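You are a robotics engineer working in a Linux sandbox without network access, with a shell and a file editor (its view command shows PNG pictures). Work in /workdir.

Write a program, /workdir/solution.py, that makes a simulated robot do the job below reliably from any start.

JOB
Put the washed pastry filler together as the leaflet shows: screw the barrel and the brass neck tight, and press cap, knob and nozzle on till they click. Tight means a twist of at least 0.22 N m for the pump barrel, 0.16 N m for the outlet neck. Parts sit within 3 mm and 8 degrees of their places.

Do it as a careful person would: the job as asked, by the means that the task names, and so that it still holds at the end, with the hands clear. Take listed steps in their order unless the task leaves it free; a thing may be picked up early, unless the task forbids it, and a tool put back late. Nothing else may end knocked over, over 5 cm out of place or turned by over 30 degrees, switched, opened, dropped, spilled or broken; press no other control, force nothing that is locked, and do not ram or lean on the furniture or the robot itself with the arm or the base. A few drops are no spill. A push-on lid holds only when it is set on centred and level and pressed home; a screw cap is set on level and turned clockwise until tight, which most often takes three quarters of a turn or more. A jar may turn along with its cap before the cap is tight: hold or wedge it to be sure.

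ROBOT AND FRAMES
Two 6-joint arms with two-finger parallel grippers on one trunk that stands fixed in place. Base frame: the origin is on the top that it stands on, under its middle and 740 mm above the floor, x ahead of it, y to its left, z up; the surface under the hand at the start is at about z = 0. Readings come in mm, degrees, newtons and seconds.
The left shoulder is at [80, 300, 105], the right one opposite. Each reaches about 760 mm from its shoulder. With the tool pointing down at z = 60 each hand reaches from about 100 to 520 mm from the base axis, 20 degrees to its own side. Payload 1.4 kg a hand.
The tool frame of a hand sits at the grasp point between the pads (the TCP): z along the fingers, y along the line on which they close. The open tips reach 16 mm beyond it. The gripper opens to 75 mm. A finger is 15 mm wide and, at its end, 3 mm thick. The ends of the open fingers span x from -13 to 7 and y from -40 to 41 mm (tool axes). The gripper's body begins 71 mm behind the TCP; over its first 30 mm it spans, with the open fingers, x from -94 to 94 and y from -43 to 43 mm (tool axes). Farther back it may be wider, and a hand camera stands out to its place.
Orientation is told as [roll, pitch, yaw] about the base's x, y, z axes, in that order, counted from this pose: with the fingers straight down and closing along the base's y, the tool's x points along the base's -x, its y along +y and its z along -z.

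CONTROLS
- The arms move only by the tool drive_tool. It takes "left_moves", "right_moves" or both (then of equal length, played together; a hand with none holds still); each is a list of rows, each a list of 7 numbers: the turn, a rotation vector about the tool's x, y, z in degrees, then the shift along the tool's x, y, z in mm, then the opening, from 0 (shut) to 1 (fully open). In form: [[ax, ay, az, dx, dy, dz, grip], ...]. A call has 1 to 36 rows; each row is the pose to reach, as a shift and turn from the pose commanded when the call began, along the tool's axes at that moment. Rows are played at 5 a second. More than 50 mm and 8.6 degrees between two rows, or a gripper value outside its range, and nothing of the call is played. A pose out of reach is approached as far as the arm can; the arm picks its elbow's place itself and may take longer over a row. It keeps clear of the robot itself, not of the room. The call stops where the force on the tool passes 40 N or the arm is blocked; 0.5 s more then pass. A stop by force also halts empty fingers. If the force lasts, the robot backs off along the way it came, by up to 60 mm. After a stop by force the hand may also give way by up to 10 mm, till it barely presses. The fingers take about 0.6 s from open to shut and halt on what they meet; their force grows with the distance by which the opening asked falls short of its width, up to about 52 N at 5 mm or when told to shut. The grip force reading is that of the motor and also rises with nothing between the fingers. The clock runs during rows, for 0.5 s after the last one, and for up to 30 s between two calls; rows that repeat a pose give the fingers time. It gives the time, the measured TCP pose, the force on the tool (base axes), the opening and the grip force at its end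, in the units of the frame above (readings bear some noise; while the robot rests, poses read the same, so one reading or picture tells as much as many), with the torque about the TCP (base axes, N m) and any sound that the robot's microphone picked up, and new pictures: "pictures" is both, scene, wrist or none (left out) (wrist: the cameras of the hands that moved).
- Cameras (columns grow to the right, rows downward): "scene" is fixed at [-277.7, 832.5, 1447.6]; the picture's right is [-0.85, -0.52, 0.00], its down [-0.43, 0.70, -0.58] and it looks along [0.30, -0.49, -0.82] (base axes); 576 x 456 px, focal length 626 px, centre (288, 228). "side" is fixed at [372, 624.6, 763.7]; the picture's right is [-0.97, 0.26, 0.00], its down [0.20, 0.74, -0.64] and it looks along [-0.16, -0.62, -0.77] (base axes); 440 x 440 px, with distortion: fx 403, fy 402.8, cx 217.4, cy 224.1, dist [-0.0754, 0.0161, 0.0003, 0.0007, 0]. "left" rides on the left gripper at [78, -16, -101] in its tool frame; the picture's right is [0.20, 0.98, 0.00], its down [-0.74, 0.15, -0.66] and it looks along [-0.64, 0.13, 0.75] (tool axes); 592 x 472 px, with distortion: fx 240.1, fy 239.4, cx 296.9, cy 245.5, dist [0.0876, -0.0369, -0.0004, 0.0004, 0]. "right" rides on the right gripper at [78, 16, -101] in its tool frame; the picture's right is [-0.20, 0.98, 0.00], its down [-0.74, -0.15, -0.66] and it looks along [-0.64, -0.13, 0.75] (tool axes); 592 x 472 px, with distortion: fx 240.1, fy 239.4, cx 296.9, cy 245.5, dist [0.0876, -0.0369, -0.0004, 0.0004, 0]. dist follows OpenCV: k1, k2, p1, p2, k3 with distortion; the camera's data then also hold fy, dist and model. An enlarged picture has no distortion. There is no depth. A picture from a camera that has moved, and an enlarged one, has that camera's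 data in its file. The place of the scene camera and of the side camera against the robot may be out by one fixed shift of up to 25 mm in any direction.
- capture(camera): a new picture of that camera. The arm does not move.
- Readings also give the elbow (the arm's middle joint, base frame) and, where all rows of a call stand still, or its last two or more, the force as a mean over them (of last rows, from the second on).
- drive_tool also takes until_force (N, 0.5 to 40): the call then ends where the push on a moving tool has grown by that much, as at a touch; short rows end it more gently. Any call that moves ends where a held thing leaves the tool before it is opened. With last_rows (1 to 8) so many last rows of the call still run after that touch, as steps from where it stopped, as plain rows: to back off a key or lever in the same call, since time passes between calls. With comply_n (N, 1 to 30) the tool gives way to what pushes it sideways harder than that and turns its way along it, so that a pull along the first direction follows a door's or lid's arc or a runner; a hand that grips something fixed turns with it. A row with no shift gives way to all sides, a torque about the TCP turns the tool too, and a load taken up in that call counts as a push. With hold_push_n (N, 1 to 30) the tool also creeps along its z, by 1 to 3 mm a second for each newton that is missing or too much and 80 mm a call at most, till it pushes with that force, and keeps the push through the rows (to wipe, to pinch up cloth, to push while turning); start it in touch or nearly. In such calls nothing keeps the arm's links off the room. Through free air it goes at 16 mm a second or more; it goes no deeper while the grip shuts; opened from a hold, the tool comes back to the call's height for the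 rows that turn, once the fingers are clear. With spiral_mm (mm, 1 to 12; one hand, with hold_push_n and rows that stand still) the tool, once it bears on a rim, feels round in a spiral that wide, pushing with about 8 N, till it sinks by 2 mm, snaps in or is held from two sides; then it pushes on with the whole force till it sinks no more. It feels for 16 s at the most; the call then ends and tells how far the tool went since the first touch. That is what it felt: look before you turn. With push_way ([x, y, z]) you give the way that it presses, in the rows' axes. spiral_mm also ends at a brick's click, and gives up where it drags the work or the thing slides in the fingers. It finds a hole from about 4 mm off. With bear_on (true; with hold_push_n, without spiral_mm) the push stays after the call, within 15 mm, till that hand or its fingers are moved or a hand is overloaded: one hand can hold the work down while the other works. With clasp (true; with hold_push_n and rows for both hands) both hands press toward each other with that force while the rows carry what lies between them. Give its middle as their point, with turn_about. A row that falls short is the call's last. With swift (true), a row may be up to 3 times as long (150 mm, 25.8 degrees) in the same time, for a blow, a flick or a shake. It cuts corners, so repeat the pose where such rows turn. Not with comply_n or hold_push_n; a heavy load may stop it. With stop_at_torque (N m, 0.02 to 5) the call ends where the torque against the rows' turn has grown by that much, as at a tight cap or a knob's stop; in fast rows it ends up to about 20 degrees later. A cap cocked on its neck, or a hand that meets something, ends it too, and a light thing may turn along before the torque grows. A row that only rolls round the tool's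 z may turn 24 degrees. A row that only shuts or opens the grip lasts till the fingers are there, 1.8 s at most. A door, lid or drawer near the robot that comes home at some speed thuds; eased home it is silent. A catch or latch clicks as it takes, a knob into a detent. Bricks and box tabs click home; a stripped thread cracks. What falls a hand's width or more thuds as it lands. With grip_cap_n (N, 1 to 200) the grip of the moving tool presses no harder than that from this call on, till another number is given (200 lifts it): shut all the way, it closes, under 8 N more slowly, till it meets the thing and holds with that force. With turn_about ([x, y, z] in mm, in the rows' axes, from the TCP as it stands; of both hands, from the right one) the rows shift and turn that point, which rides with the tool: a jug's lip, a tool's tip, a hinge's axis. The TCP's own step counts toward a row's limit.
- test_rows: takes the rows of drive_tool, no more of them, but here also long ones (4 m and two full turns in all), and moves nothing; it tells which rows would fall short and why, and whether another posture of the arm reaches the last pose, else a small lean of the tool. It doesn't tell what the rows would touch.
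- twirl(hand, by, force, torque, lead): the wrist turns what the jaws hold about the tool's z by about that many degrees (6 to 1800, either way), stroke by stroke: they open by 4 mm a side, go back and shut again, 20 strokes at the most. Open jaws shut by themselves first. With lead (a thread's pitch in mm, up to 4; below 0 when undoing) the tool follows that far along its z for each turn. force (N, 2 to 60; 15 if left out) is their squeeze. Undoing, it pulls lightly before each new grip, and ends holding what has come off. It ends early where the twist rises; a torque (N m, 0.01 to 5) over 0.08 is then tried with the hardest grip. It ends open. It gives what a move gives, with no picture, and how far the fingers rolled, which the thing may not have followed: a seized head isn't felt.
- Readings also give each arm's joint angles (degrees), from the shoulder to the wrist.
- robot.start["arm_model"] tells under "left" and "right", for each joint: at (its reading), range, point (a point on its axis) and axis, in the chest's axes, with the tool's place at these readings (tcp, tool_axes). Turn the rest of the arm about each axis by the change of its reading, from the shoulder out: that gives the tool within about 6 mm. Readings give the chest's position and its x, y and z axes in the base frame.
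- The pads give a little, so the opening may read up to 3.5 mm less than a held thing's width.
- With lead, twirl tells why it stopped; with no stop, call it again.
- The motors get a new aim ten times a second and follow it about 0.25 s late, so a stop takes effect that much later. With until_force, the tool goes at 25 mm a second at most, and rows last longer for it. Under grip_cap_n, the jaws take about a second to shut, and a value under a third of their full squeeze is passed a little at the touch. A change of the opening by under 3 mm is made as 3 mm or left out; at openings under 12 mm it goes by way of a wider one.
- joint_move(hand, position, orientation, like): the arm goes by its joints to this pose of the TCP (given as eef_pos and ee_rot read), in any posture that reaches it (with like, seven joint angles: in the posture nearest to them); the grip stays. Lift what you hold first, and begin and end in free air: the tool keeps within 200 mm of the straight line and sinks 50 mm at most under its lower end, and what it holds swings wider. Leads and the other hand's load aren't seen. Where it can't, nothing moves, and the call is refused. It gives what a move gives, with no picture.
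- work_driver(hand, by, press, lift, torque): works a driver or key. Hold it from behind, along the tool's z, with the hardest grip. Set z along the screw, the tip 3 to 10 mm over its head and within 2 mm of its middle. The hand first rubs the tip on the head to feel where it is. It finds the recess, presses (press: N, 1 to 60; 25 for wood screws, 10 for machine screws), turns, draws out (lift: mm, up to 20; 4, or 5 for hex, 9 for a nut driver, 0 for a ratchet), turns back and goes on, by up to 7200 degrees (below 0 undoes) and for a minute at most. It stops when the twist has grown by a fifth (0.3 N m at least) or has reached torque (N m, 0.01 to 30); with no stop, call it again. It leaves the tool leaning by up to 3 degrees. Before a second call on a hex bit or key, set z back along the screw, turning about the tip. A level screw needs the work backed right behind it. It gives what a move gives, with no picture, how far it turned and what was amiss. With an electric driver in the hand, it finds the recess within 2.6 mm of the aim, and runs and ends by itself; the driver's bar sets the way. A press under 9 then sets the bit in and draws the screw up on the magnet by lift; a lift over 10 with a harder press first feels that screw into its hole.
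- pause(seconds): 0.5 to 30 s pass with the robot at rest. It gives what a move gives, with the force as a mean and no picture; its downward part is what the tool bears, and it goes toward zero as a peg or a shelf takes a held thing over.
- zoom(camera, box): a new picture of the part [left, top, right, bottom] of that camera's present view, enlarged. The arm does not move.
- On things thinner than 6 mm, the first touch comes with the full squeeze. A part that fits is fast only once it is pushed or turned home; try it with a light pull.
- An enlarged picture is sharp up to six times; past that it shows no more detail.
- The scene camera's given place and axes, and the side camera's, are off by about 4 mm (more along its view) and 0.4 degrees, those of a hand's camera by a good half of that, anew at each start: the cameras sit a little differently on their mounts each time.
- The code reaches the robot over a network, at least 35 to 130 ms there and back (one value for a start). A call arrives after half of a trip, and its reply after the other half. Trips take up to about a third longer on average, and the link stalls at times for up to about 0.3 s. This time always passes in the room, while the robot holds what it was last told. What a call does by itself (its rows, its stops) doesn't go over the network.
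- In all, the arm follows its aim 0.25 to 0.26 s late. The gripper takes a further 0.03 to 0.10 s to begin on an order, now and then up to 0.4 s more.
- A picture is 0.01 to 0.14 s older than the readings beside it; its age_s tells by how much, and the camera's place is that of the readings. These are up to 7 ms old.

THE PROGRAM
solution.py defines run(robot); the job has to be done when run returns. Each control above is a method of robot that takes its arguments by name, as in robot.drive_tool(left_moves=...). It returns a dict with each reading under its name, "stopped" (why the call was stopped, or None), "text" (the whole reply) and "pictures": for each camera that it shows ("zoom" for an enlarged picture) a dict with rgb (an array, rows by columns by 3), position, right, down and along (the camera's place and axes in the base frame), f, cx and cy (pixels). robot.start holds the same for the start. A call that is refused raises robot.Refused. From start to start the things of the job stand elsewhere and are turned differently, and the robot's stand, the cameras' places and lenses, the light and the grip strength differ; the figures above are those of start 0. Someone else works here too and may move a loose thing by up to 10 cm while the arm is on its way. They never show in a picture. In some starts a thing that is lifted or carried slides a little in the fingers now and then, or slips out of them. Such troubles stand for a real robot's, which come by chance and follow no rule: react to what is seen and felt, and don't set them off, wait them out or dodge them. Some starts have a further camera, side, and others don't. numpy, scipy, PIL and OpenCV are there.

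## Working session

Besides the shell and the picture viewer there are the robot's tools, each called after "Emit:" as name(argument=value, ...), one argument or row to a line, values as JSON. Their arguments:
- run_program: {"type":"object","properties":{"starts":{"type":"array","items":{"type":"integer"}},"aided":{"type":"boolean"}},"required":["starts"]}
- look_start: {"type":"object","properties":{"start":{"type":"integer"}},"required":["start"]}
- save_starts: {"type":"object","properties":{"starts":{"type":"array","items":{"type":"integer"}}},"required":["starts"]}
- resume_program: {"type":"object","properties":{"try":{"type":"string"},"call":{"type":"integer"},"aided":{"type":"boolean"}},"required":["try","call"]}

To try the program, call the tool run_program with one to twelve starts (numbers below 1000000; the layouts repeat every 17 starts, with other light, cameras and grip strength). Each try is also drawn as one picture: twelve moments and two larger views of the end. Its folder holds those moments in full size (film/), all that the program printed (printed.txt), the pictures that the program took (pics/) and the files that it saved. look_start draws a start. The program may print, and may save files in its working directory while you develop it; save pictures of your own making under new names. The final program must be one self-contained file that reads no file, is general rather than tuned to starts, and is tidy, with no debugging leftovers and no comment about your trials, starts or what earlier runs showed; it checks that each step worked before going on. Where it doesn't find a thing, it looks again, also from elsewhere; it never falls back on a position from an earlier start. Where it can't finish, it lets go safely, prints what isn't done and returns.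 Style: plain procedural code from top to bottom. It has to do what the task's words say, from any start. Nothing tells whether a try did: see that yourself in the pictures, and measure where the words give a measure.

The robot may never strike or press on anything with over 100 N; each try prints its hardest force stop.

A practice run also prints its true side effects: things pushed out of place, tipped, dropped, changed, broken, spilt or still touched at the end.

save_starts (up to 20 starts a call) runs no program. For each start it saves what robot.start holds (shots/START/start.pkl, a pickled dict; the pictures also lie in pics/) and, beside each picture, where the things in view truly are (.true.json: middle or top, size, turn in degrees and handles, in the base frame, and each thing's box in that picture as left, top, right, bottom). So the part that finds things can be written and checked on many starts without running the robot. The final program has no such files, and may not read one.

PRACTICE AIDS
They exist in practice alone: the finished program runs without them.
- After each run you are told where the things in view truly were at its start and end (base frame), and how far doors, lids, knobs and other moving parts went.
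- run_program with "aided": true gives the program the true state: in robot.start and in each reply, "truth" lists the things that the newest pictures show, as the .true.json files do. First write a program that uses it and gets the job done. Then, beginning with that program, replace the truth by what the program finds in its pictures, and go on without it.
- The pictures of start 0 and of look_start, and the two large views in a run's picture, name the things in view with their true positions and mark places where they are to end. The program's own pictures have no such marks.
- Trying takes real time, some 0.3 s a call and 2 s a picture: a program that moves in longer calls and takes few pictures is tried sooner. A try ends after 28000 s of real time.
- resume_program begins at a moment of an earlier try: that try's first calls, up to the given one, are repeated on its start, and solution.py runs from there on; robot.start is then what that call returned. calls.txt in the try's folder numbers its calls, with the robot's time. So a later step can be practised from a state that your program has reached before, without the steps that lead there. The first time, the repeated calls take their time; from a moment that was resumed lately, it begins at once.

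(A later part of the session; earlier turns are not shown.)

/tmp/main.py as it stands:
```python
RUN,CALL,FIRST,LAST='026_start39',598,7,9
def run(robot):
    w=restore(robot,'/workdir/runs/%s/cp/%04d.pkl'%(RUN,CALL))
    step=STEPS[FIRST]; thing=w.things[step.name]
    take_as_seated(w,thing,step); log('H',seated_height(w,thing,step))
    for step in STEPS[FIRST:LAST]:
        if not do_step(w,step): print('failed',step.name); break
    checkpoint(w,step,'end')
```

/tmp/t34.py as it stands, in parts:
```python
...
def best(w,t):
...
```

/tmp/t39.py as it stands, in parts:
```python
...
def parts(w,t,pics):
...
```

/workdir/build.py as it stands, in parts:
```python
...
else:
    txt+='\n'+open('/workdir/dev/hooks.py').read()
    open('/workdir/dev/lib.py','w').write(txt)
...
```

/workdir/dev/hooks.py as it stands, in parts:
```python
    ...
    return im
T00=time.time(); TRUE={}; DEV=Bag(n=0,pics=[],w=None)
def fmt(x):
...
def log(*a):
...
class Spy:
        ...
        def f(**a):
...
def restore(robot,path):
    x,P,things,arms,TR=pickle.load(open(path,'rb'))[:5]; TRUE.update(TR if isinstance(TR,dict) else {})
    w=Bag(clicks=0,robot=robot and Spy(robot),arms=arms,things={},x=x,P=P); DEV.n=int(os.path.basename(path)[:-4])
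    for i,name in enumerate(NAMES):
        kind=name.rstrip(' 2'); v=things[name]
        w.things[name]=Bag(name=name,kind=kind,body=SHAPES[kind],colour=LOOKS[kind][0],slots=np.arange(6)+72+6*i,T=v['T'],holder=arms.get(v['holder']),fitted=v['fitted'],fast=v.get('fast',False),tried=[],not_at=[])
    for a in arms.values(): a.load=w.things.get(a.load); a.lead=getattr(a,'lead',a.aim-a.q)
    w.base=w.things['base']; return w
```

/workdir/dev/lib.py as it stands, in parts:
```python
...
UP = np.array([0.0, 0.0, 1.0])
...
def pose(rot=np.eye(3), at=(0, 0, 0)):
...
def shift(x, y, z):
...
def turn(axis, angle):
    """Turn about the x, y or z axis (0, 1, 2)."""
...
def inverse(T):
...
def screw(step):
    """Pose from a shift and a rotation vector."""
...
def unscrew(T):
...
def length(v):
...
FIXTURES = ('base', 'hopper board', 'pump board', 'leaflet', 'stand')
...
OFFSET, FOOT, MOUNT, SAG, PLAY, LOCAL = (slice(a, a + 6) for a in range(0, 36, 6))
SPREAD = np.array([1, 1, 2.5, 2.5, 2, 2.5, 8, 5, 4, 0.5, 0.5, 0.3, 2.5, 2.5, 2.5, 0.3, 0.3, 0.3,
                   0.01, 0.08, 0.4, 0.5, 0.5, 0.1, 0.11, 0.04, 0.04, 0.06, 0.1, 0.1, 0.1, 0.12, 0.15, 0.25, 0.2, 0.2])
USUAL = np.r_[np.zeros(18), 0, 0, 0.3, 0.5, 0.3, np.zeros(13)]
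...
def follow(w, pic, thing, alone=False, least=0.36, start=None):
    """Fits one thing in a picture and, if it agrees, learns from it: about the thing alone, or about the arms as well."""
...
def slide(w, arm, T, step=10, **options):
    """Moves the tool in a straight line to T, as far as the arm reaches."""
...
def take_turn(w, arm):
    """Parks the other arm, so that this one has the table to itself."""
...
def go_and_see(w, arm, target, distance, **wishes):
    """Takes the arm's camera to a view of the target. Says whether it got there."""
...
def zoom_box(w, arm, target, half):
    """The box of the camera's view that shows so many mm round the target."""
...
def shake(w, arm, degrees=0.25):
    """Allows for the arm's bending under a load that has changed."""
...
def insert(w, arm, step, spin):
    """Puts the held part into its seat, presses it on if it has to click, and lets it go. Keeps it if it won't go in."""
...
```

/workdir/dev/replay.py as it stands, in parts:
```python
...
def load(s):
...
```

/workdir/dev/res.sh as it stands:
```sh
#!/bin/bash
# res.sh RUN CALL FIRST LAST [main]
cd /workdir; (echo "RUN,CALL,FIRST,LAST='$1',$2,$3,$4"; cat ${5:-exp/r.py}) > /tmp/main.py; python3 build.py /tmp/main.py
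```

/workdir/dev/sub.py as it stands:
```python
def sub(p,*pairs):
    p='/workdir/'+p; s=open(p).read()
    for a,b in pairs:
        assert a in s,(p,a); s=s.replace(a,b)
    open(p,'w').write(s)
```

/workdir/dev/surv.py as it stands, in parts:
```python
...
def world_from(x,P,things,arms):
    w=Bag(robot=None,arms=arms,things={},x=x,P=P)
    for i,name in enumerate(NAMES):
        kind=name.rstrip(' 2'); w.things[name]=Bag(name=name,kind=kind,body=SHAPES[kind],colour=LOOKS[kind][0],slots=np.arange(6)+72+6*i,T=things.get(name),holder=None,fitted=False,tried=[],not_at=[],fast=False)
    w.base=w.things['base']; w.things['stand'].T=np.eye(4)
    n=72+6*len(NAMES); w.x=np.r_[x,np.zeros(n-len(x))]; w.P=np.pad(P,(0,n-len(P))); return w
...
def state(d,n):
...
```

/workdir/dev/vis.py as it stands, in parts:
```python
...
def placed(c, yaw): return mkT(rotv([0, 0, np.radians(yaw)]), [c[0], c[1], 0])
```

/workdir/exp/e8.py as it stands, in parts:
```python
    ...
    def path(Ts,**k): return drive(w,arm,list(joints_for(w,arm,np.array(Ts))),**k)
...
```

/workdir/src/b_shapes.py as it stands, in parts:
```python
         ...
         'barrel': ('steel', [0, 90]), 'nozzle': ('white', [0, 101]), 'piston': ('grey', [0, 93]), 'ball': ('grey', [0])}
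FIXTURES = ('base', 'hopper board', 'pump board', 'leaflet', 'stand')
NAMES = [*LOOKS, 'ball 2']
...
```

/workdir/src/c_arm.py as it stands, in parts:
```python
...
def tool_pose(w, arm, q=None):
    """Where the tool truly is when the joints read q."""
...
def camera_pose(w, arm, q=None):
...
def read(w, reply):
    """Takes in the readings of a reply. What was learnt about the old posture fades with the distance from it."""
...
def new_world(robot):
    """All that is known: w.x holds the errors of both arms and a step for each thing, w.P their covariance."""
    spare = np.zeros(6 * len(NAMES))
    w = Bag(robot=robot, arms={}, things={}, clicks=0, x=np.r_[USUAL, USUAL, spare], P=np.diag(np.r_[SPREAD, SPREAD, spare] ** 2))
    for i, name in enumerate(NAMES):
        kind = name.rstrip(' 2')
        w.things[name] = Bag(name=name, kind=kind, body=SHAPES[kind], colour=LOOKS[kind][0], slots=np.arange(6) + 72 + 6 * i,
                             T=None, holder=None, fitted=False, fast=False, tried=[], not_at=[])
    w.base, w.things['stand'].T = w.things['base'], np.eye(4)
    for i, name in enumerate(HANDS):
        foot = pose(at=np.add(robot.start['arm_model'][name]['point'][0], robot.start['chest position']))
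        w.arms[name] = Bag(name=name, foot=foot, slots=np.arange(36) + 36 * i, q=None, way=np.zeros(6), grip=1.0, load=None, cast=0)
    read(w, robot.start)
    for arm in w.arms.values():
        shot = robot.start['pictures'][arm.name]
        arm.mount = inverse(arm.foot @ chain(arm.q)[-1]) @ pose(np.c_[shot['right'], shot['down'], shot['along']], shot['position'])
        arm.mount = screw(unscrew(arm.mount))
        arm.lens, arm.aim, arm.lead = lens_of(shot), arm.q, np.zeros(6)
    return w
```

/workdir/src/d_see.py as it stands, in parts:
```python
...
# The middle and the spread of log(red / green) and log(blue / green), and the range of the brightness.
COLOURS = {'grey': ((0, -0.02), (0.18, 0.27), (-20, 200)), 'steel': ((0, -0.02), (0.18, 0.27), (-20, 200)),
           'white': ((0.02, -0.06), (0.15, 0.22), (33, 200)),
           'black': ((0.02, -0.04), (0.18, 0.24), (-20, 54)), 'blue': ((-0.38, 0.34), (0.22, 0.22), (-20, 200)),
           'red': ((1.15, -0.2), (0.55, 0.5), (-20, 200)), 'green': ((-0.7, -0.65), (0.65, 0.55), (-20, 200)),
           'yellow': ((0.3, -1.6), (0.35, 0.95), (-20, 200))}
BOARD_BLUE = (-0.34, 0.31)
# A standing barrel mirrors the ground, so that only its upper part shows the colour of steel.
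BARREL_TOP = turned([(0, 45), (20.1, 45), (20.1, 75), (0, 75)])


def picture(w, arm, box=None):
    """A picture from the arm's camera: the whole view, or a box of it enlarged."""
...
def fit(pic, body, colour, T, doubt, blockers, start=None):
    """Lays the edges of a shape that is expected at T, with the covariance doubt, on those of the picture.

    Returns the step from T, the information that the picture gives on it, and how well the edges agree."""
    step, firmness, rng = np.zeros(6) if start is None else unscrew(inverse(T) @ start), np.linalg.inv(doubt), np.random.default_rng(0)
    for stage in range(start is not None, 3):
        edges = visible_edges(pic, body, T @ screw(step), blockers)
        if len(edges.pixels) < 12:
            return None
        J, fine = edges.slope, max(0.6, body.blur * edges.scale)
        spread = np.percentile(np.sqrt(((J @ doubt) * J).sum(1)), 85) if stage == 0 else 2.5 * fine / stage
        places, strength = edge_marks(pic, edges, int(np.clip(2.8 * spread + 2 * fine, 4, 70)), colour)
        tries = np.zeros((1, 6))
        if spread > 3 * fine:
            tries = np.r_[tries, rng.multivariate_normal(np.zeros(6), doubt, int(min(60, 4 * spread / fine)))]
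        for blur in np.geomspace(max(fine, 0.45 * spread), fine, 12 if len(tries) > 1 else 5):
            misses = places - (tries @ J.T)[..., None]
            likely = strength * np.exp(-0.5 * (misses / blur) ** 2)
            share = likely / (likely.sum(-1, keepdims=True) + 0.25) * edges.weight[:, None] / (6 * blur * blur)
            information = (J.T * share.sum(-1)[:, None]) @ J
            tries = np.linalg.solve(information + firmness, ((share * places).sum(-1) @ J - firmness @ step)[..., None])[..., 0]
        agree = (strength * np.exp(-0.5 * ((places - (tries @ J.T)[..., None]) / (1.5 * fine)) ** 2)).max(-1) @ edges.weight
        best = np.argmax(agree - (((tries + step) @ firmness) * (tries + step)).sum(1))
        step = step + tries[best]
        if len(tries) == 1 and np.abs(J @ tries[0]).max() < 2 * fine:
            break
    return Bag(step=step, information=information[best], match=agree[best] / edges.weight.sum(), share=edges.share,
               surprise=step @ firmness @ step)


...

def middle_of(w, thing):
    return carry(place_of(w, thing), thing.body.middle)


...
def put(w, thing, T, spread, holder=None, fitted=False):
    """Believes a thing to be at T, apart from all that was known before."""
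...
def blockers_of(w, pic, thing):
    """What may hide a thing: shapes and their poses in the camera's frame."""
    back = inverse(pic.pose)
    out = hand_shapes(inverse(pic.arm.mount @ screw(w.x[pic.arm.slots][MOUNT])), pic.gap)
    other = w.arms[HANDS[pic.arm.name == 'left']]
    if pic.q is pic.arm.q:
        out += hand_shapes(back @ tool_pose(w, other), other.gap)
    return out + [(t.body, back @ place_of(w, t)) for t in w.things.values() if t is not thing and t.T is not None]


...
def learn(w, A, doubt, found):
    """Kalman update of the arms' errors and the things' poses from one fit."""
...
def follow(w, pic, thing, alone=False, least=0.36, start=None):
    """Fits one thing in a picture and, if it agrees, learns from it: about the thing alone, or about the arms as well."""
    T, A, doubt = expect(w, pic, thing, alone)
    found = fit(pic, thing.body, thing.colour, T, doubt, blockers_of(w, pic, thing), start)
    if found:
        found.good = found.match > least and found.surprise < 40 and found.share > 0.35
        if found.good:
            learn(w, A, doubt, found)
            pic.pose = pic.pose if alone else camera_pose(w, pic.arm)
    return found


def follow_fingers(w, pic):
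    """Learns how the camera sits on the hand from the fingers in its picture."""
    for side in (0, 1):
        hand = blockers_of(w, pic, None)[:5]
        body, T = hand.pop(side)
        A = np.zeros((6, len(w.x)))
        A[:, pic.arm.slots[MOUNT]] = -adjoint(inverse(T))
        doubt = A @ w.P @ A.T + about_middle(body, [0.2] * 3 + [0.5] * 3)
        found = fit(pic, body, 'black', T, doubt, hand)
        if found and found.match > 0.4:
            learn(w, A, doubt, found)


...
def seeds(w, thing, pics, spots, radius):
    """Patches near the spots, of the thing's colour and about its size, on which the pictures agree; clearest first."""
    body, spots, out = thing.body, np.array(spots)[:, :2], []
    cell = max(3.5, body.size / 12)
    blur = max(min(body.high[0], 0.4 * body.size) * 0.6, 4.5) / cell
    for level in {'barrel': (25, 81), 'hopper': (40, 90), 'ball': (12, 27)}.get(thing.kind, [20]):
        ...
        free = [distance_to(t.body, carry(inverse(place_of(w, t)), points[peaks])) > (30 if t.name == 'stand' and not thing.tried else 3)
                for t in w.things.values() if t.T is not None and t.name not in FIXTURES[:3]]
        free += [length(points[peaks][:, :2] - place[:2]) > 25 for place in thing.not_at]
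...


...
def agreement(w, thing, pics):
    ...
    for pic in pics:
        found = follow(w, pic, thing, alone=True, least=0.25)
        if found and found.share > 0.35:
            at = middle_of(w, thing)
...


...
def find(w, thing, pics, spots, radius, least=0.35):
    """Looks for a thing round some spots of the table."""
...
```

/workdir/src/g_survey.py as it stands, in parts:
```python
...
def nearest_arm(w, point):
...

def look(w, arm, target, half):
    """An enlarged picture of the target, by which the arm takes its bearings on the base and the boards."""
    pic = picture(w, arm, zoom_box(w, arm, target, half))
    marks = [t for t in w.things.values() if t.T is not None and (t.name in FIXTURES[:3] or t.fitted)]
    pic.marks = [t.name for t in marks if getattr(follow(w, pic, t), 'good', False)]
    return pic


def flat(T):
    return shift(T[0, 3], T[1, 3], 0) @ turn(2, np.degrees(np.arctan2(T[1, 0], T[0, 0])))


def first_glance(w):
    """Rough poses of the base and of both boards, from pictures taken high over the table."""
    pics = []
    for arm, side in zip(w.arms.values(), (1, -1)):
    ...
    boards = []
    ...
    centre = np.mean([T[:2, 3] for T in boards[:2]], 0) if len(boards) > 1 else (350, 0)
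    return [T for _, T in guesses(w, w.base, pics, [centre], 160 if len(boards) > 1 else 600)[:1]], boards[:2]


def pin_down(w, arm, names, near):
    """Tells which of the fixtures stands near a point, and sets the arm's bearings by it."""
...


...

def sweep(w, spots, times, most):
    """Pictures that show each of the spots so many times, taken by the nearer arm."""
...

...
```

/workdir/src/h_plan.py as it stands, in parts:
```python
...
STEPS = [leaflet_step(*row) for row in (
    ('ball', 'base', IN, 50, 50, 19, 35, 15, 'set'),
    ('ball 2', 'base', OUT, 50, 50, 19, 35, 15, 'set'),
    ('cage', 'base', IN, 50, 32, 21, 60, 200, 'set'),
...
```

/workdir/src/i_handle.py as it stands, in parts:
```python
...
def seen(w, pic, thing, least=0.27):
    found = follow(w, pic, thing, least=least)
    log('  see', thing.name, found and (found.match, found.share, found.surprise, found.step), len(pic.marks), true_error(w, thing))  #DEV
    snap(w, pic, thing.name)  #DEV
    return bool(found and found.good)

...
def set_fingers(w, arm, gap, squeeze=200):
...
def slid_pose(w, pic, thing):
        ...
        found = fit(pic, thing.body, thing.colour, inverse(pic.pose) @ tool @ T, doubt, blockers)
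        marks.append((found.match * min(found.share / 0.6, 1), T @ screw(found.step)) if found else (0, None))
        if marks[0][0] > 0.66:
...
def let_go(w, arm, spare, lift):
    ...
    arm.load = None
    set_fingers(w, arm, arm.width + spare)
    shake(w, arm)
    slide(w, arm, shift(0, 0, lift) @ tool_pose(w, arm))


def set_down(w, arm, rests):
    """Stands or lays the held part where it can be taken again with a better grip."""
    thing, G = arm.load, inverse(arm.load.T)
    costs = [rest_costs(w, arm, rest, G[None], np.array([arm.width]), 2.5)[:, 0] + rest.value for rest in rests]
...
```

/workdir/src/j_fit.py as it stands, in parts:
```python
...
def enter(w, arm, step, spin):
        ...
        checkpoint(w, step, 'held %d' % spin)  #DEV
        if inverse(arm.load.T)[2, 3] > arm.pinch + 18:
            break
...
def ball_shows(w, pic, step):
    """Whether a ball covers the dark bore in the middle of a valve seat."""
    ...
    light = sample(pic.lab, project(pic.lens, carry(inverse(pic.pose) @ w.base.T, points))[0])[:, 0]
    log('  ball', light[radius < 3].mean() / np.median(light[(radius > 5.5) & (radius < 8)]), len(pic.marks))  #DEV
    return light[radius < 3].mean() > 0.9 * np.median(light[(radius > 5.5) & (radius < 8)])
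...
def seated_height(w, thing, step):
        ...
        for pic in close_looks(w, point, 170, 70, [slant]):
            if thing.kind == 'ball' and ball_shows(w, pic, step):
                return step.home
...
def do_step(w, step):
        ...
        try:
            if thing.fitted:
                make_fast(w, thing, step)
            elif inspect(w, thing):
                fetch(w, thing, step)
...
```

View /tmp/m.png

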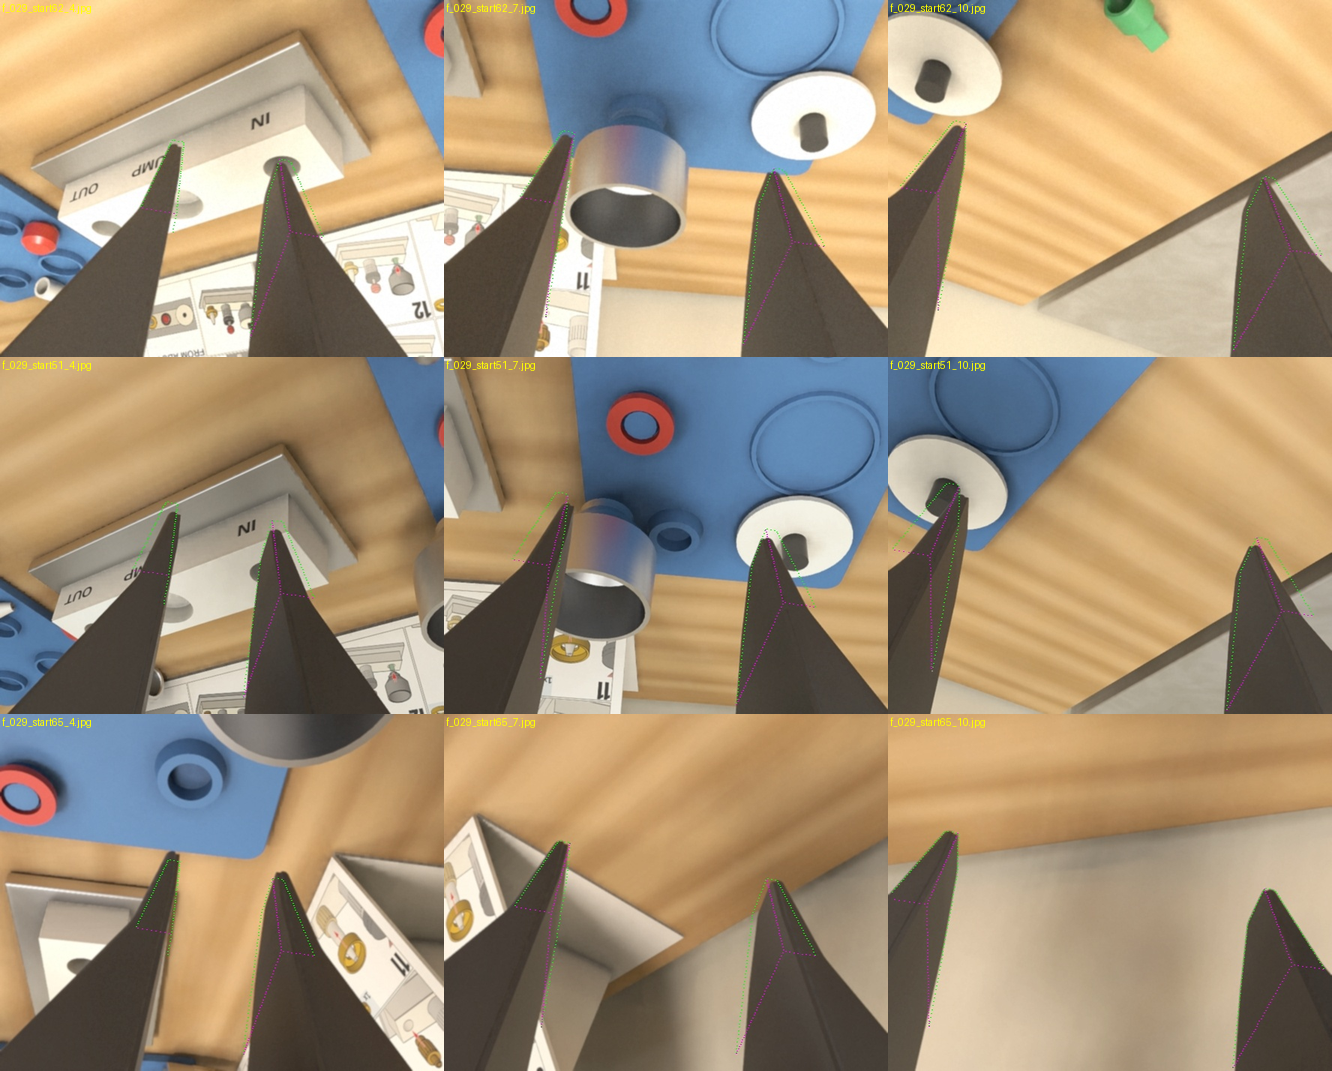

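```bash
cd /workdir && python3 - <<'E'
import sys; sys.path.insert(0,'dev')
from sub import sub
sub('src/d_see.py',
("""COLOURS = {'grey': ((0, -0.02), (0.18, 0.27), (-20, 200)), 'steel': ((0, -0.02), (0.18, 0.27), (-20, 200)),
           'white': ((0.02, -0.06), (0.15, 0.22), (33, 200)),
           'black': ((0.02, -0.04), (0.18, 0.24), (-20, 54)), 'blue': ((-0.38, 0.34), (0.22, 0.22), (-20, 200)),
           'red': ((1.15, -0.2), (0.55, 0.5), (-20, 200)), 'green': ((-0.7, -0.65), (0.65, 0.55), (-20, 200)),
           'yellow': ((0.3, -1.6), (0.35, 0.95), (-20, 200))}""",
"""COLOURS = {
    'grey': ((0, -0.02), (0.18, 0.27), (-20, 200)),
    'steel': ((0, -0.02), (0.18, 0.27), (-20, 200)),
    'white': ((0.02, -0.06), (0.15, 0.22), (33, 200)),
    'black': ((0.02, -0.04), (0.18, 0.24), (-20, 54)),
    'dark': ((0.15, -0.15), (0.5, 0.5), (-20, 60)),
    'blue': ((-0.38, 0.34), (0.22, 0.22), (-20, 200)),
    'red': ((1.15, -0.2), (0.55, 0.5), (-20, 200)),
    'green': ((-0.7, -0.65), (0.65, 0.55), (-20, 200)),
    'yellow': ((0.3, -1.6), (0.35, 0.95), (-20, 200)),
}"""),
("fit(pic, body, 'black', T, doubt, hand)\n","fit(pic, body, 'dark', T, doubt, hand)\n        DEV.fits.append(found)  #DEV\n"))
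sub('dev/hooks.py',("DEV=Bag(n=0,","DEV=Bag(fits=[],n=0,"))
E
python3 build.py; cat > /tmp/t9.py <<'E'
import sys,glob,os; sys.path.insert(0,'/workdir/dev')
from surv import *
from multiprocessing import Pool
def job(r):
    run=os.path.basename(r); out=run[4:]
    fs=sorted(int(os.path.basename(f)[:-4]) for f in glob.glob(r+'/st/*.pkl'))
    x2=pickle.load(open(r+'/st/%03d.pkl'%fs[-1],'rb'))[0]
    for a in (0,1):
        x=P=None; DEV.fits.clear()
        for n in fs[6*a+1:6*a+6:2]:
            w,pic=state(run,n)
            if x is None: x,P=np.r_[USUAL,USUAL,np.zeros(len(w.x)-72)],np.diag(np.r_[SPREAD,SPREAD,np.zeros(len(w.x)-72)]**2)
            w.x,w.P=x,P; follow_fingers(w,pic); x,P=w.x,w.P
        out+=' | %s %s end %s'%(' '.join('%2d'%(100*f.match) if f else '--' for f in DEV.fits),x[36*a:][MOUNT].round(1)[:3],x2[36*a:][MOUNT][:3].round(1))
    return out
for o in Pool(4).map(job,sorted(glob.glob('/workdir/runs/02[3469]_*'))): print(o)
E
export OMP_NUM_THREADS=1 OPENBLAS_NUM_THREADS=1; python3 /tmp/t9.py | sed 's/  */ /g'
```

```text
1961 lines
start0 | 71 78 66 67 64 67 [ 1.2 0.8 -2.6] end [ 0.7 0.7 -3.4] | 76 79 69 71 71 69 [-0.1 1.7 4.6] end [1.9 2.2 3.4]
start1 | 71 66 68 73 69 69 [ 0.8 -0.8 -0.4] end [ 0.8 -1.7 -0.4] | 83 70 72 72 69 72 [-0.8 -1.4 -1.2] end [-1. -0.8 -2. ]
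start2 | 72 80 71 71 69 73 [0.6 0.4 0.4] end [-0.1 1.3 -1. ] | 90 71 73 72 71 70 [-2.5 -2.3 -0.1] end [-2.4 -0.9 -3.1]
start4 | 69 79 68 71 65 69 [1.2 1.4 2.2] end [0.9 0.7 1.7] | 87 71 72 71 70 69 [-1.9 0.2 -4.5] end [-1.4 -0.7 -4.2]
start5 | 75 76 66 74 70 65 [-0.4 0. 2.3] end [-0.7 0.1 1.5] | 78 70 73 74 68 71 [-2.1 2.3 -4.1] end [-2. 1.2 -3.2]
start6 | 84 73 70 66 68 72 [ 0.3 -3.5 -5.6] end [-0.3 -4.3 -5.8] | 79 78 76 71 71 71 [ 0.2 -1. 1.5] end [ 0.5 -0.5 1.1]
start17 | 76 79 63 66 64 66 [-0.9 0.9 1.7] end [-1.5 0.5 1.4] | 79 75 68 69 70 69 [ 0.1 -3. 2.9] end [ 0.4 -1.7 0.9]
start19 | 69 81 70 68 69 72 [-0. 1.8 0.2] end [-0.3 2.1 -0.2] | 78 76 71 68 71 70 [ 0.3 -1.6 4.6] end [ 0.7 -1.2 2.7]
start21 | 86 79 68 72 66 71 [ 0. -1.2 1.6] end [-0.1 -2.2 1.7] | 81 79 73 71 71 69 [-1.1 1. 3.7] end [-0.8 0.6 4.5]
start22 | 62 82 67 74 69 61 [ 2.2 -1.6 2.5] end [ 1.5 -0.6 1.2] | 82 71 73 74 67 71 [-4. -1. -1.8] end [-4.4 -1.5 -2.4]
start23 | 70 81 70 66 68 69 [0.4 0.9 2.5] end [-0.2 0.7 1.1] | 91 73 75 73 73 71 [-1.6 -0.5 -3.7] end [-1.3 -0.4 -5. ]
start25 | 72 81 64 73 64 71 [ 0.7 -1.4 -2.6] end [-0.1 -0.4 -3.9] | 88 70 71 72 72 69 [-0.7 -0.2 -4.4] end [-0.5 0.9 -6.3]
start26 | 86 85 69 67 69 73 [ 0.4 -1.3 -1.5] end [ 0. -1.1 -1.9] | 83 75 73 72 72 70 [ 0.3 -2.1 0.1] end [ 0.4 -0.7 -1.5]
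start30 | 81 72 71 71 73 71 [-0.8 -0.6 5.5] end [-0.5 -0.5 5.7] | 88 72 69 67 70 69 [-2.5 -0.8 0. ] end [-1.7 -0.4 -0.7]
start31 | 71 78 71 66 71 71 [0.5 1.8 5. ] end [0.3 1.3 5.4] | 82 74 70 72 71 70 [0.1 0.7 1.6] end [0.2 0.7 0.4]
start33 | 74 74 67 66 63 62 [0.3 0.5 2.2] end [-0.2 1.5 1. ] | 72 68 73 71 64 70 [-2.8 0. 3. ] end [-2.6 1.2 -0. ]
start36 | 65 82 69 64 68 70 [2.7 2.3 0.7] end [ 1.9 2.7 -0.7] | 78 71 71 71 71 70 [-2.3 1.4 1.5] end [-2.3 1.6 0.4]
start37 | 68 87 66 67 61 73 [ 2.2 1.6 -0.3] end [ 1.9 0.9 -0.8] | 80 74 69 73 70 69 [-0.3 2. 1.1] end [ 0.1 3.5 -0.7]
start38 | 71 78 68 70 65 70 [ 1. -0.8 0.4] end [ 0.8 -1. -1.5] | 88 72 75 73 73 71 [-0.8 0.4 -0.8] end [-0.7 0.6 -2.7]
start39 | 65 79 68 73 69 61 [0.9 0.5 0. ] end [ 0.7 0.2 -0.8] | 78 68 70 72 66 68 [-0.9 0.8 1.3] end [-1.5 -0.6 1.5]
start40 | 72 78 71 69 68 71 [1.1 0.8 1.8] end [0.6 1.8 0.4] | 89 73 74 73 72 71 [-2.7 -1.3 -3.6] end [-2.7 -0.8 -4.7]
start41 | 73 81 69 73 66 72 [ 1.7 -1.7 1.5] end [ 1.2 -1.5 0.7] | 80 69 72 73 73 69 [ 2.1 0.8 -1.8] end [ 2.4 -0. -2.3]
start43 | 70 84 69 70 68 73 [0.4 2.3 1.2] end [-0. 4. -1.3] | 85 72 72 72 70 70 [-2. 0.3 0.3] end [-1.9 0.5 -0.3]
start44 | 71 83 58 73 68 69 [ 1. -0.6 0.7] end [ 0.2 -0.8 0.5] | 78 65 71 72 69 68 [-1.6 -2.2 -2.5] end [-1.4 -2.5 -2.1]
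start45 | 87 81 71 73 64 73 [ 0.4 -1.7 -2.4] end [-0. -1.3 -3.6] | 87 72 75 72 72 70 [-0.4 -0. -1.1] end [-0.1 1.4 -2.9]
start46 | 79 80 69 73 70 69 [ 0.8 -1.7 4.3] end [ 0.1 -1.9 3.6] | 84 72 75 72 69 71 [ 0.5 -1.8 -1.2] end [ 0.9 -2.3 -1.9]
start49 | 71 81 69 67 64 73 [1.1 0.4 2.3] end [0.7 0.2 2. ] | 90 77 70 73 71 71 [-0.9 -1.8 2.6] end [-1. -2.1 1.9]
start50 | 72 82 70 72 67 66 [ 1. -0.4 0. ] end [ 0.8 -0.9 0.1] | 83 71 75 73 70 72 [-0.5 -1.2 2.2] end [-0.3 -1.3 1.4]
start51 | 84 83 68 68 65 67 [ 0.1 -0.9 -6.3] end [-0.6 -0.6 -7.7] | 81 79 73 73 72 70 [0.3 0.7 3.1] end [0.2 1.6 1.4]
start52 | 84 76 69 73 70 70 [-0.5 -1.1 0. ] end [-0.9 0.9 -3.3] | 81 70 75 73 73 74 [ 0.1 0.6 -2.3] end [ 0. -2.6 -5.6]
start53 | 82 77 70 66 69 72 [-0.5 -0.8 0.7] end [-1.1 0. 0.2] | 81 80 75 72 74 72 [ 0.8 -0.5 1.8] end [1. 0.2 0.2]
start54 | 71 76 67 66 61 73 [ 0.2 -0.2 -3.8] end [-0.5 0.1 -4.7] | 93 73 72 73 72 72 [-1.9 -1.3 -0.7] end [-1.8 -1.7 -1.6]
start55 | 77 79 67 71 64 69 [-2.3 0.3 0.8] end [-2.6 -0.6 1.7] | 79 72 71 70 70 68 [-0.1 1.5 2.8] end [0.2 2.3 1.7]
start56 | 69 79 68 75 71 63 [ 0.9 -4.3 -1.8] end [ 0.3 -4.4 -2.5] | 77 69 72 72 67 69 [-0.3 1.9 2.1] end [ 0.1 2.6 -0.1]
start58 | 73 87 70 74 65 72 [ 2.5 -0.4 -1.9] end [ 1.8 0.2 -2.9] | 74 70 70 73 70 69 [-2.7 0.4 1.8] end [-2.9 0.6 1. ]
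start59 | 82 81 66 73 65 72 [-0.1 0.5 1.8] end [-0.7 1.2 1. ] | 86 77 73 71 70 68 [ 1.5 -1. 1. ] end [ 2. -0.9 0.1]
start60 | 86 82 69 66 69 72 [-0.2 -0.4 1.8] end [-0.5 0.2 0.5] | 80 77 71 73 70 70 [-0.9 0.8 3.8] end [-0.8 1.3 2.7]
start62 | 72 77 70 76 65 74 [ 0.4 -0.1 -1.9] end [ 0.4 -1.9 -4.9] | 84 73 75 69 73 69 [ 1. 0.8 -1.5] end [ 1.4 0.7 -3.1]
start64 | 88 77 72 70 74 73 [-1.6 -4.6 0.5] end [-1.9 -5. 0.4] | 89 80 70 68 69 69 [-0.6 -0.3 2.9] end [-0.4 -0.2 1.6]
start65 | 76 76 68 60 70 70 [-0.4 1.5 5.8] end [-0.6 1.1 5.7] | 87 71 74 72 71 70 [-1.2 0.2 -0.5] end [-1. 0.2 -1.2]
```

```bash
cd /workdir && nproc && cat > /tmp/t10.py <<'E'
import sys,glob,os; sys.path.insert(0,'/workdir/dev')
from surv import *
from multiprocessing import Pool
def job(r):
    run=os.path.basename(r); out=[]; tot=0
    fs=sorted(int(os.path.basename(f)[:-4]) for f in glob.glob(r+'/st/*.pkl'))
    for n in fs[16:]:
        w,pic=state(run,n); res={}
        for t in w.things.values():
            if t.T is not None and (t.name in FIXTURES[:3] or t.fitted): res[t.name]=follow(w,pic,t)
        f=res['base']
        if f and f.share>0.35:
            tot+=1
            if not f.good:
                shake(w,pic.arm,0.6); g=follow(w,pic,w.base)
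                out.append('%d%s:%d/%d/%d>%s'%(n,'*'*sum(bool(v and v.good) for v in res.values()),100*f.match,100*f.share,f.surprise,g and int(100*g.match)))
    return run+' %d: '%tot+' '.join(out)
for o in Pool(4).map(job,sorted(glob.glob('/workdir/runs/029_*'))): print(o)
E
export OMP_NUM_THREADS=1 OPENBLAS_NUM_THREADS=1; time python3 /tmp/t10.py
```

```text
2
029_start51 125: 83*:24/49/0>44 328*:35/100/0>35 555:34/78/1>37 570:34/100/1>64
029_start52 111: 53*:18/100/2>47 59:9/84/0>39 61:15/53/2>19 82:26/90/3>27 112:23/100/1>26 180*:34/100/4>38 265:35/42/0>75 710:26/69/3>27
029_start53 114: 67*:30/100/1>32 100*:34/100/2>37 153:30/48/0>50 206*:34/44/0>34 595*:33/87/0>32 688:34/70/0>35
029_start54 96: 55*:31/45/0>46 62*:29/46/3>36 76*:33/56/1>33 165*:35/99/0>43
029_start55 94: 120*:2/100/0>3 166:2/61/0>2 168*:3/100/1>3 171*:2/93/0>8 176*:4/97/0>5 184*:10/100/1>11 187:6/100/0>7 189:7/100/0>4 192:6/100/0>7 194:4/100/0>7 196:7/100/2>8 200:7/100/0>7 204:7/100/0>7 206:8/100/0>8 208:7/100/1>7 211:8/100/0>10 213:4/100/0>5 219:6/100/0>7 221:7/100/0>7 223:7/100/1>5 225:8/100/0>7 231:8/100/0>8 233:7/100/0>8 235:6/100/0>6 243*:3/100/1>4 245*:2/100/1>5 247*:4/100/2>5 249*:5/100/0>7 251*:4/100/0>5 253*:5/100/0>5 255*:5/100/1>7 258*:6/100/0>5 261:2/100/0>2 263*:2/100/0>3 266*:5/100/0>8 269*:3/100/0>8 277:2/100/0>3 279*:2/100/0>2 283:3/78/0>4 287:1/78/0>3 296:8/100/1>10 307:0/65/0>0 309*:11/100/0>15 328:6/100/0>5 330:7/100/0>7 336:4/100/0>6 338:7/100/0>6 340:6/100/1>5 345:1/100/0>3 347:1/100/0>3 349*:3/100/1>4 351*:3/100/0>4 353*:2/100/1>3 355:2/100/0>3 357*:1/100/0>2 359*:5/100/1>5 361*:5/100/1>6 363*:4/100/0>5 365*:4/100/0>5 367*:7/100/1>8 370*:4/100/0>6 373*:5/46/0>15 375**:6/100/0>8 381*:8/99/0>8 384*:0/100/0>0 386*:2/100/0>3 388**:6/100/0>15 392*:2/100/0>2 394*:4/49/0>16 396*:0/39/0>0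 410:2/100/0>4 435*:4/100/0>5 437*:6/100/0>4 441*:1/74/0>1 443*:6/100/1>5 450*:0/100/0>0 452**:11/100/0>15 454*:3/100/0>1 456*:2/100/0>5
029_start56 93: 60*:25/73/0>24 601*:25/100/3>26
029_start58 113: 94*:31/100/1>49 612*:31/82/0>50 704*:26/100/0>48 781*:28/56/0>50
029_start59 97: 80*:18/55/0>30 156*:26/41/0>43 169*:29/83/1>31 518:33/100/2>67 520*:34/100/0>37 523*:35/45/0>37
029_start60 90: 150*:32/45/1>33 178*:17/45/0>43 185*:32/100/1>39 574*:33/52/0>48
029_start62 170: 46:21/85/0>33 120*:33/65/2>40 122*:25/100/4>36 324*:34/69/3>36 651*:16/42/0>42 660:30/45/4>31 746:25/69/0>59 935:24/100/2>33 1027:34/100/3>33 1030***:35/100/0>68 1032***:35/100/0>66 1034***:35/100/5>66 1037***:34/100/5>63 1045***:33/100/3>45
029_start64 150: 96*:19/100/0>33 107*:23/55/1>30 178*:31/46/2>33 219*:34/50/0>43 913****:35/95/0>37
029_start65 154: 37*:35/100/0>48 56*:29/94/0>45 63*:22/56/1>40 93*:29/100/5>31 372:29/74/1>54 476*:24/44/2>24 553*:26/51/1>44 558*:33/82/1>36 610*:32/49/1>38
real	2m16.512s
user	4m24.986s
sys	0m0.866s
```

```bash
cd /workdir && python3 - <<'E'
import sys; sys.path.insert(0,'dev')
from sub import sub
s=open('src/g_survey.py').read()
a=s.index('def look(w, arm'); b=s.index('def flat(T)')
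s=s[:a]+'''def look(w, arm, target, half):
    """An enlarged picture of the target, by which the arm takes its bearings on the base, the boards and the fitted parts."""
    pic = picture(w, arm, zoom_box(w, arm, target, half))
    base, doubt = follow(w, pic, w.base), w.P.copy()
    if base.in_view and not base.good:
        shake(w, arm, 0.6)
        base = follow(w, pic, w.base, least=0.42)
        log('  base?', base.match)  #DEV
        w.P = w.P if base.good else doubt
    w.base_missed = 0 if base.good else w.base_missed + (base.in_view and base.match < 0.17)
    pic.marks = base.good + sum(follow(w, pic, t).good for t in placed(w) if t.name in BOARDS or t.fitted)
    return pic


'''+s[b:]
a=s.index('def pin_down('); b=s.index('def sweep(')
s=s[:a]+'''def overlook(w, arm, near, tried=()):
    """A picture of a place from high above it, or None."""
    take_turn(w, arm)
    if go_and_see(w, arm, near, 320, floor=150, avoid=tried):
        return picture(w, arm, zoom_box(w, arm, near, 190))
    return None


def suppose(w, thing, pic, near):
    """How well the base or a board fits the picture near a point, and its pose there. Nothing is learnt from it."""
    kept = thing.T, w.P.copy()
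    found = find(w, thing, [pic], [near], 140, 0.2) if pic else 0, thing.T
    thing.T, w.P = kept
    return found


def pin_down(w, arm, thing, near, moved=np.inf):
    """Finds the base or a board near a point, and sets the arm's bearings by it. Says whether it was found.

    If it was known, it is placed anew only where it has moved by so many mm or degrees."""
    tried = []
    for _ in range(3):
        pic = overlook(w, arm, near, tried)
        score, T = suppose(w, thing, pic, near)
        log('pin', arm.name, thing.name, score)  #DEV
        if score > 0.35:
            if thing.T is None or length(unscrew(inverse(thing.T) @ flat(T))) > moved:
                put(w, thing, flat(T), [30, 30, 0.1, 0.05, 0.05, 8])
            if follow(w, pic, thing, least=0.3, start=inverse(pic.pose) @ T).good:
                return True
        tried += [pic.pose[:3, 3] - near] if pic else []
    return False


def place_leaflet(w, base, spread):
    """Believes the leaflet to stand behind the base."""
    put(w, w.things['leaflet'], flat(base) @ turn(2, 180 * (base[:2, 1] @ base[:2, 3] < 0)) @ shift(0, 255, 0), spread)


def find_fixtures(w):
    """Finds the base, the boards and the leaflet. Says whether the base was found."""
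    bases, places = first_glance(w)
    if not bases:
        return False
    near, boards, scores = bases[0][:3, 3], [w.things[name] for name in BOARDS], np.zeros((2, 2))
    place_leaflet(w, bases[0], [0] * 6)
    for arm in sorted(w.arms.values(), key=lambda arm: length(arm.foot[:3, 3] - near)):
        if not pin_down(w, arm, w.base, near + 30 * UP):
            return False
        place_leaflet(w, w.base.T, [30, 12, 0.1, 0.05, 0.05, 2])
    # The boards look much alike, so they are told apart by the pairing that fits best.
    for i, place in enumerate(places):
        pic = overlook(w, nearest_arm(w, place - near), place)
        scores[i] = [max(suppose(w, board, pic, place)[0], 0.35) for board in boards]
    log('boards', scores)  #DEV
    for board, place in zip(boards if np.trace(scores) > np.trace(scores[::-1]) else boards[::-1], places):
        pin_down(w, nearest_arm(w, place - near), board, place)
    return True


def find_base_again(w):
    """Looks for the base round where it stood, after pictures that should have shown it there did not."""
    along, near, w.base_missed = w.base.T[:3, 0], middle_of(w, w.base), 0
    pin_down(w, nearest_arm(w, near), w.base, near, 12)
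    w.base.T = w.base.T @ turn(2, 180 * (along @ w.base.T[:3, 0] < 0))
    log('base again', w.base.T[:3, 3], w.base.T[:3, 0], TRUE.get('base'))  #DEV


'''+s[b:]
open('src/g_survey.py','w').write(s)
sub('src/g_survey.py',
("[:1]], boards[:2]","[:1]], [T[:3, 3] for T in boards[:2]]"))
sub('src/b_shapes.py',
("FIXTURES = ('base', 'hopper board', 'pump board', 'leaflet', 'stand')","BOARDS = ('hopper board', 'pump board')\nFIXTURES = ('base', *BOARDS, 'leaflet', 'stand')"))
sub('src/c_arm.py',("clicks=0, x=","clicks=0, base_missed=0, x="))
sub('src/d_see.py',
("""    if found:
        found.good = found.match > least and found.surprise < 40 and found.share > 0.35
        if found.good:
            learn(w, A, doubt, found)
            pic.pose = pic.pose if alone else camera_pose(w, pic.arm)
    return found""","""    found.in_view = found.share > 0.35
    found.good = found.in_view and found.match > least and found.surprise < 40
    if found.good:
        learn(w, A, doubt, found)
        pic.pose = pic.pose if alone else camera_pose(w, pic.arm)
    return found"""),
("""        if len(edges.pixels) < 12:
            return None""","""        if len(edges.pixels) < 12:
            return Bag(step=step, match=0, share=0, surprise=0)"""),
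("if found and found.match > 0.4:","if found.match > 0.4:"),
("if found and found.share > 0.35:","if found.in_view:"),
("def middle_of(w, thing):",'''def placed(w):
    """The things whose poses are known."""
    return [t for t in w.things.values() if t.T is not None and not (t.fitted and w.base.T is None)]


def middle_of(w, thing):'''),
("for t in w.things.values() if t is not thing and t.T is not None]","for t in placed(w) if t is not thing]"),
("for t in w.things.values() if t.T is not None and t.name not in FIXTURES[:3]]","for t in placed(w) if t.name not in FIXTURES[:3]]"),
)
sub('src/i_handle.py',
("found and (found.match, found.share, found.surprise, found.step), len(pic.marks)","(found.match, found.share, found.surprise, found.step), pic.marks"),
("return bool(found and found.good)","return found.good"),
("marks.append((found.match * min(found.share / 0.6, 1), T @ screw(found.step)) if found else (0, None))","marks.append((found.match * min(found.share / 0.6, 1), T @ screw(found.step)))"),
("""    set_fingers(w, arm, arm.width + spare)
    shake(w, arm)""","""    set_fingers(w, arm, arm.width + spare)
    if arm.gap < arm.width + spare / 2:
        # The fingertips are wedged in something, which they would lift along.
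        log('WEDGED', arm.gap)  #DEV
        set_fingers(w, arm, arm.gap - 3, 5)
        slide(w, arm, shift(0, 0, 7) @ tool_pose(w, arm))
        set_fingers(w, arm, arm.width + spare)
    shake(w, arm)"""))
sub('src/h_plan.py',("IN, 50, 50, 19","IN, 53, 53, 19"),("OUT, 50, 50, 19","OUT, 53, 53, 19"))
sub('src/j_fit.py',
("len(pic.marks))  #DEV","pic.marks)  #DEV"),
("if thing.kind == 'ball' and ball_shows(w, pic, step):","if thing.kind == 'ball' and not w.base_missed and ball_shows(w, pic, step):"),
("if inverse(arm.load.T)[2, 3] > arm.pinch + 18:","if inverse(arm.load.T)[2, 3] > arm.pinch + 18 or w.base_missed > 1:"),
("""        try:
            if thing.fitted:
                make_fast""","""        if w.base_missed > 1:
            find_base_again(w)
        try:
            if thing.fitted:
                make_fast"""))
sub('dev/hooks.py',("w=Bag(clicks=0,","w=Bag(base_missed=0,clicks=0,"))
sub('dev/surv.py',("w=Bag(robot=None,","w=Bag(base_missed=0,robot=None,"))
E
grep -n "found and\|getattr\|marks" src/*.py | cut -c1-170; cat dev/fake.py | head -70
```

```text
src/d_see.py:103:def edge_marks(pic, edges, reach, colour):
src/d_see.py:129:        places, strength = edge_marks(pic, edges, int(np.clip(2.8 * spread + 2 * fine, 4, 70)), colour)
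src/d_see.py:359:    body, marks, trust = thing.body, [], 0.75 if thing.colour == 'steel' else 0.5
src/d_see.py:366:            marks.append((found.share, (trust * found.match + (1 - trust) * cover) * (1 if found.surprise < 40 else 0.5)))
src/d_see.py:367:    return sum(share * mark for share, mark in marks) / (sum(share for share, _ in marks) + 0.15)
src/g_survey.py:17:    pic.marks = base.good + sum(follow(w, pic, t).good for t in placed(w) if t.name in BOARDS or t.fitted)
src/g_survey.py:146:    pics = [pic for pic in sweep(w, table_spots(w, 450, 200, 200), 3, 8) if pic.marks]
src/i_handle.py:5:    log('  see', thing.name, (found.match, found.share, found.surprise, found.step), pic.marks, true_error(w, thing))  #DEV
src/i_handle.py:138:    tool, blockers, marks = tool_pose(w, thing.holder), blockers_of(w, pic, thing), []
src/i_handle.py:143:        marks.append((found.match * min(found.share / 0.6, 1), T @ screw(found.step)))
src/i_handle.py:144:        if marks[0][0] > 0.66:
src/i_handle.py:146:    log('  slid?', np.array([mark for mark, _ in marks]))  #DEV
src/i_handle.py:147:    mark, T = max(marks, key=lambda pair: pair[0])
src/i_handle.py:148:    return T if mark > max(marks[0][0] + 0.06, 0.3) else None
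src/j_fit.py:211:    log('  ball', light[radius < 3].mean() / np.median(light[(radius > 5.5) & (radius < 8)]), pic.marks)  #DEV
"""Kinematic dry run of the whole job on the saved layouts: catches crashes and missing plans."""
import sys; sys.path.insert(0,'/workdir/dev')
from lib import *
import lib
class Fake:
    Refused=type('R',(Exception,),{})
    def __init__(s,start):
        s.start=start; s.T={}; s.gap={h:75. for h in HANDS}; s.width=0; s.t=0; s.twist=0; s.n=0
        for h in HANDS: s.T[h]=pose(Rotation.from_euler('xyz',start[h+'_ee_rot'],degrees=True).as_matrix()@FLANGE[:3,:3],start[h+'_eef_pos'])
    def drive_tool(s,left_moves=None,right_moves=None,**k):
        h='left' if left_moves else 'right'; rows=np.array(left_moves or right_moves,float); assert np.isfinite(rows).all() and 0<len(rows)<=36
        P=[np.eye(4)]+[screw(np.roll(r[:6],3)) for r in rows]
        for a,b in zip(P,P[1:]):
            m=unscrew(inverse(a)@b); assert length(m[:3])<=50 and length(m[3:])<=8.6,m
        s.T[h]=s.T[h]@P[-1]; s.gap[h]=rows[-1,6]*75 or s.width; s.t+=len(rows)*.2+.5; s.n+=1
        r={'stopped':None,'text':''}
        if 'stop_at_torque' in k:
            s.twist+=len(rows)*7.5
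            if s.twist>1080: r['stopped']='torque'; s.twist=0
        for g in HANDS:
            r.update({g+'_eef_pos':s.T[g][:3,3],g+'_ee_rot':Rotation.from_matrix(s.T[g][:3,:3]@FLANGE[:3,:3].T).as_euler('xyz',degrees=True),g+'_finger_gap':s.gap[g],g+'_force':[0,0,0],g+'_ft_torque':[0,0,1]})
        DEV.last=r; return r
def scatter(seed):
    rng=np.random.default_rng(seed)
    def change(w,st):
        t=w.things[st.name]
        if t.T is None: return
        c=middle_of(w,t); kept=t.T; t.T=None
        for _ in range(300):
            tilt=rng.choice([x for x in LOOKS[t.kind][1] if x not in (25,155,148,52,18)]) if t.kind not in ('hopper',) else 0
            a=rng.uniform(0,6.3); xy=c[:2]+rng.uniform(30,100)*np.array([np.cos(a),np.sin(a)])
            T=at_rest(w,t.body,turn(2,rng.uniform(0,360))@turn(1,tilt)@turn(2,rng.uniform(0,360)),xy); pts=carry(T,t.body.cloud)
            if xy[0]>40 and len({ground_at(w,p) for p in pts[::5]})==1 and ground_at(w,xy)<13 and all(distance_to(o.body,carry(inverse(place_of(w,o)),pts[pts[:,2]>pts[:,2].min()+1.5])).min()>1 for o in w.things.values() if o.T is not None): kept=T; break
        t.T=kept
    return change
def dry(s,verbose=False,change=None):
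    R=Fake(pickle.load(open(f'/workdir/shots/{s}/start.pkl','rb'))); w=new_world(R); notes=[]
    def lg(*a):
        if verbose or a[0] in ('no route',) : print(*map(fmt,a))
        if a[0]=='plan': notes.append('%s%d(%.0f)'%(a[2][0],a[4],a[8]+a[12]))
        if a[0]=='stroke': notes.append('S%s%d/%d'%(a[1][0],round(a[2]),a[3]))
    lib.log=lg; lib.checkpoint=lib.snap=lambda *a:None; lib.true_error=lambda *a:None
    lib.look=lambda w,arm,t,h:Bag(pose=camera_pose(w,arm),marks=[]); lib.seen=lib.ball_shows=lambda *a,**k:True; lib.slid_pose=lambda *a:None
    def insp(w,t):
        lo=min(carry(t.T,t.body.skin),key=lambda p:p[2]); t.T=shift(0,0,np.clip(ground_at(w,lo)-lo[2],0,4))@t.T
        return len(close_looks(w,middle_of(w,t),170+t.body.size,70,(15,45)))>0
    lib.inspect=insp
    if not hasattr(lib,'pick0'): lib.pick0,lib.press0,lib.plan_stroke0=lib.pick,lib.press,lib.plan_stroke
    def pk(w,t,plan,sq): R.width=plan.width; return lib.pick0(w,t,plan,sq)
    def pr(w,arm,tool): lib.press0(w,arm,tool); w.clicks+=1
    def ps(*a):
        p=lib.plan_stroke0(*a); R.width=p and p.width; return p
    lib.pick,lib.press,lib.plan_stroke=pk,pr,ps
    if not os.path.exists(f'/workdir/dev/fits/fit{s}.pkl'): return
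    P=pickle.load(open(f'/workdir/dev/fits/fit{s}.pkl','rb'))[0]; P['ball']=P.pop('ball for IN',None); P['ball 2']=P.pop('ball for OUT',None); P.setdefault('leaflet',P['base']@shift(0,256,0))
    for n,T in P.items(): put(w,w.things[n],T,[0]*6)
    for a in w.arms.values(): drive(w,a,[a.q-[0,15,0,0,0,0],PARK[a.name]])
    t0=time.time()
    for st in STEPS:
        t=w.things[st.name]; notes.append('| '+st.name[:4])
        if change: change(w,st)
        if t.kind=='cage' and t.T[2,2]<.5: t.T=t.T@turn(2,np.degrees(np.arctan2(t.T[2,1],t.T[2,0]))+np.random.default_rng(s).normal()*5)
        if t.T is None or not do_step(w,st):
            notes.append('MISSING' if t.T is None else 'FAILED!!!'); put(w,t,shift(st.x,0,st.home),[0]*6,fitted=True)
    stand_clear(w); print(s,'sim %.0f s, %d calls, cpu %.0f'%(R.t,R.n,time.time()-t0),*notes,flush=True)
if __name__=='__main__':
    for s in sys.argv[1:]:
        if s!='v': dry(int(s)%100,'v' in sys.argv,scatter(int(s)) if int(s)>=100 else None)
```

```bash
cd /workdir && python3 build.py && export OMP_NUM_THREADS=1 OPENBLAS_NUM_THREADS=1 && (python3 dev/fake.py 0 & python3 dev/fake.py 13; wait) | cut -c1-300; cat exp/r.py; dev/res.sh 029_start55 120 2 4
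```

```text
2005 lines
13 sim 826 s, 418 calls, cpu 25 | ball r0(23) | ball r-10(23) | cage l-20(15) | gask r0(23) Sr0/150 | barr r51(28) Sr0/150 | neck r90(75) r-58(20) Sr10/150 | pist r-44(26) | cap r-20(29) | knob r-20(16) | nozz r-129(87) r58(36) | coll r-10(27) | hopp l-30(14) | cove r-20(16)
0 sim 893 s, 445 calls, cpu 30 | ball l0(23) | ball l-10(28) | cage l0(13) | gask l10(25) Sl0/150 | barr l44(36) Sl10/135 | neck l-129(57) r44(20) Sr20/150 | pist r-30(14) | cap r20(24) | knob r-150(67) l44(20) | nozz r-129(70) l58(28) | coll r10(23) | hopp l-30(13) | cove l-20(16)
def run(robot):
    w=restore(robot,'/workdir/runs/%s/cp/%04d.pkl'%(RUN,CALL))
    for step in STEPS[FIRST:LAST]:
        if not do_step(w,step): print('failed',step.name); break
    checkpoint(w,step,'end')
2012 lines
```

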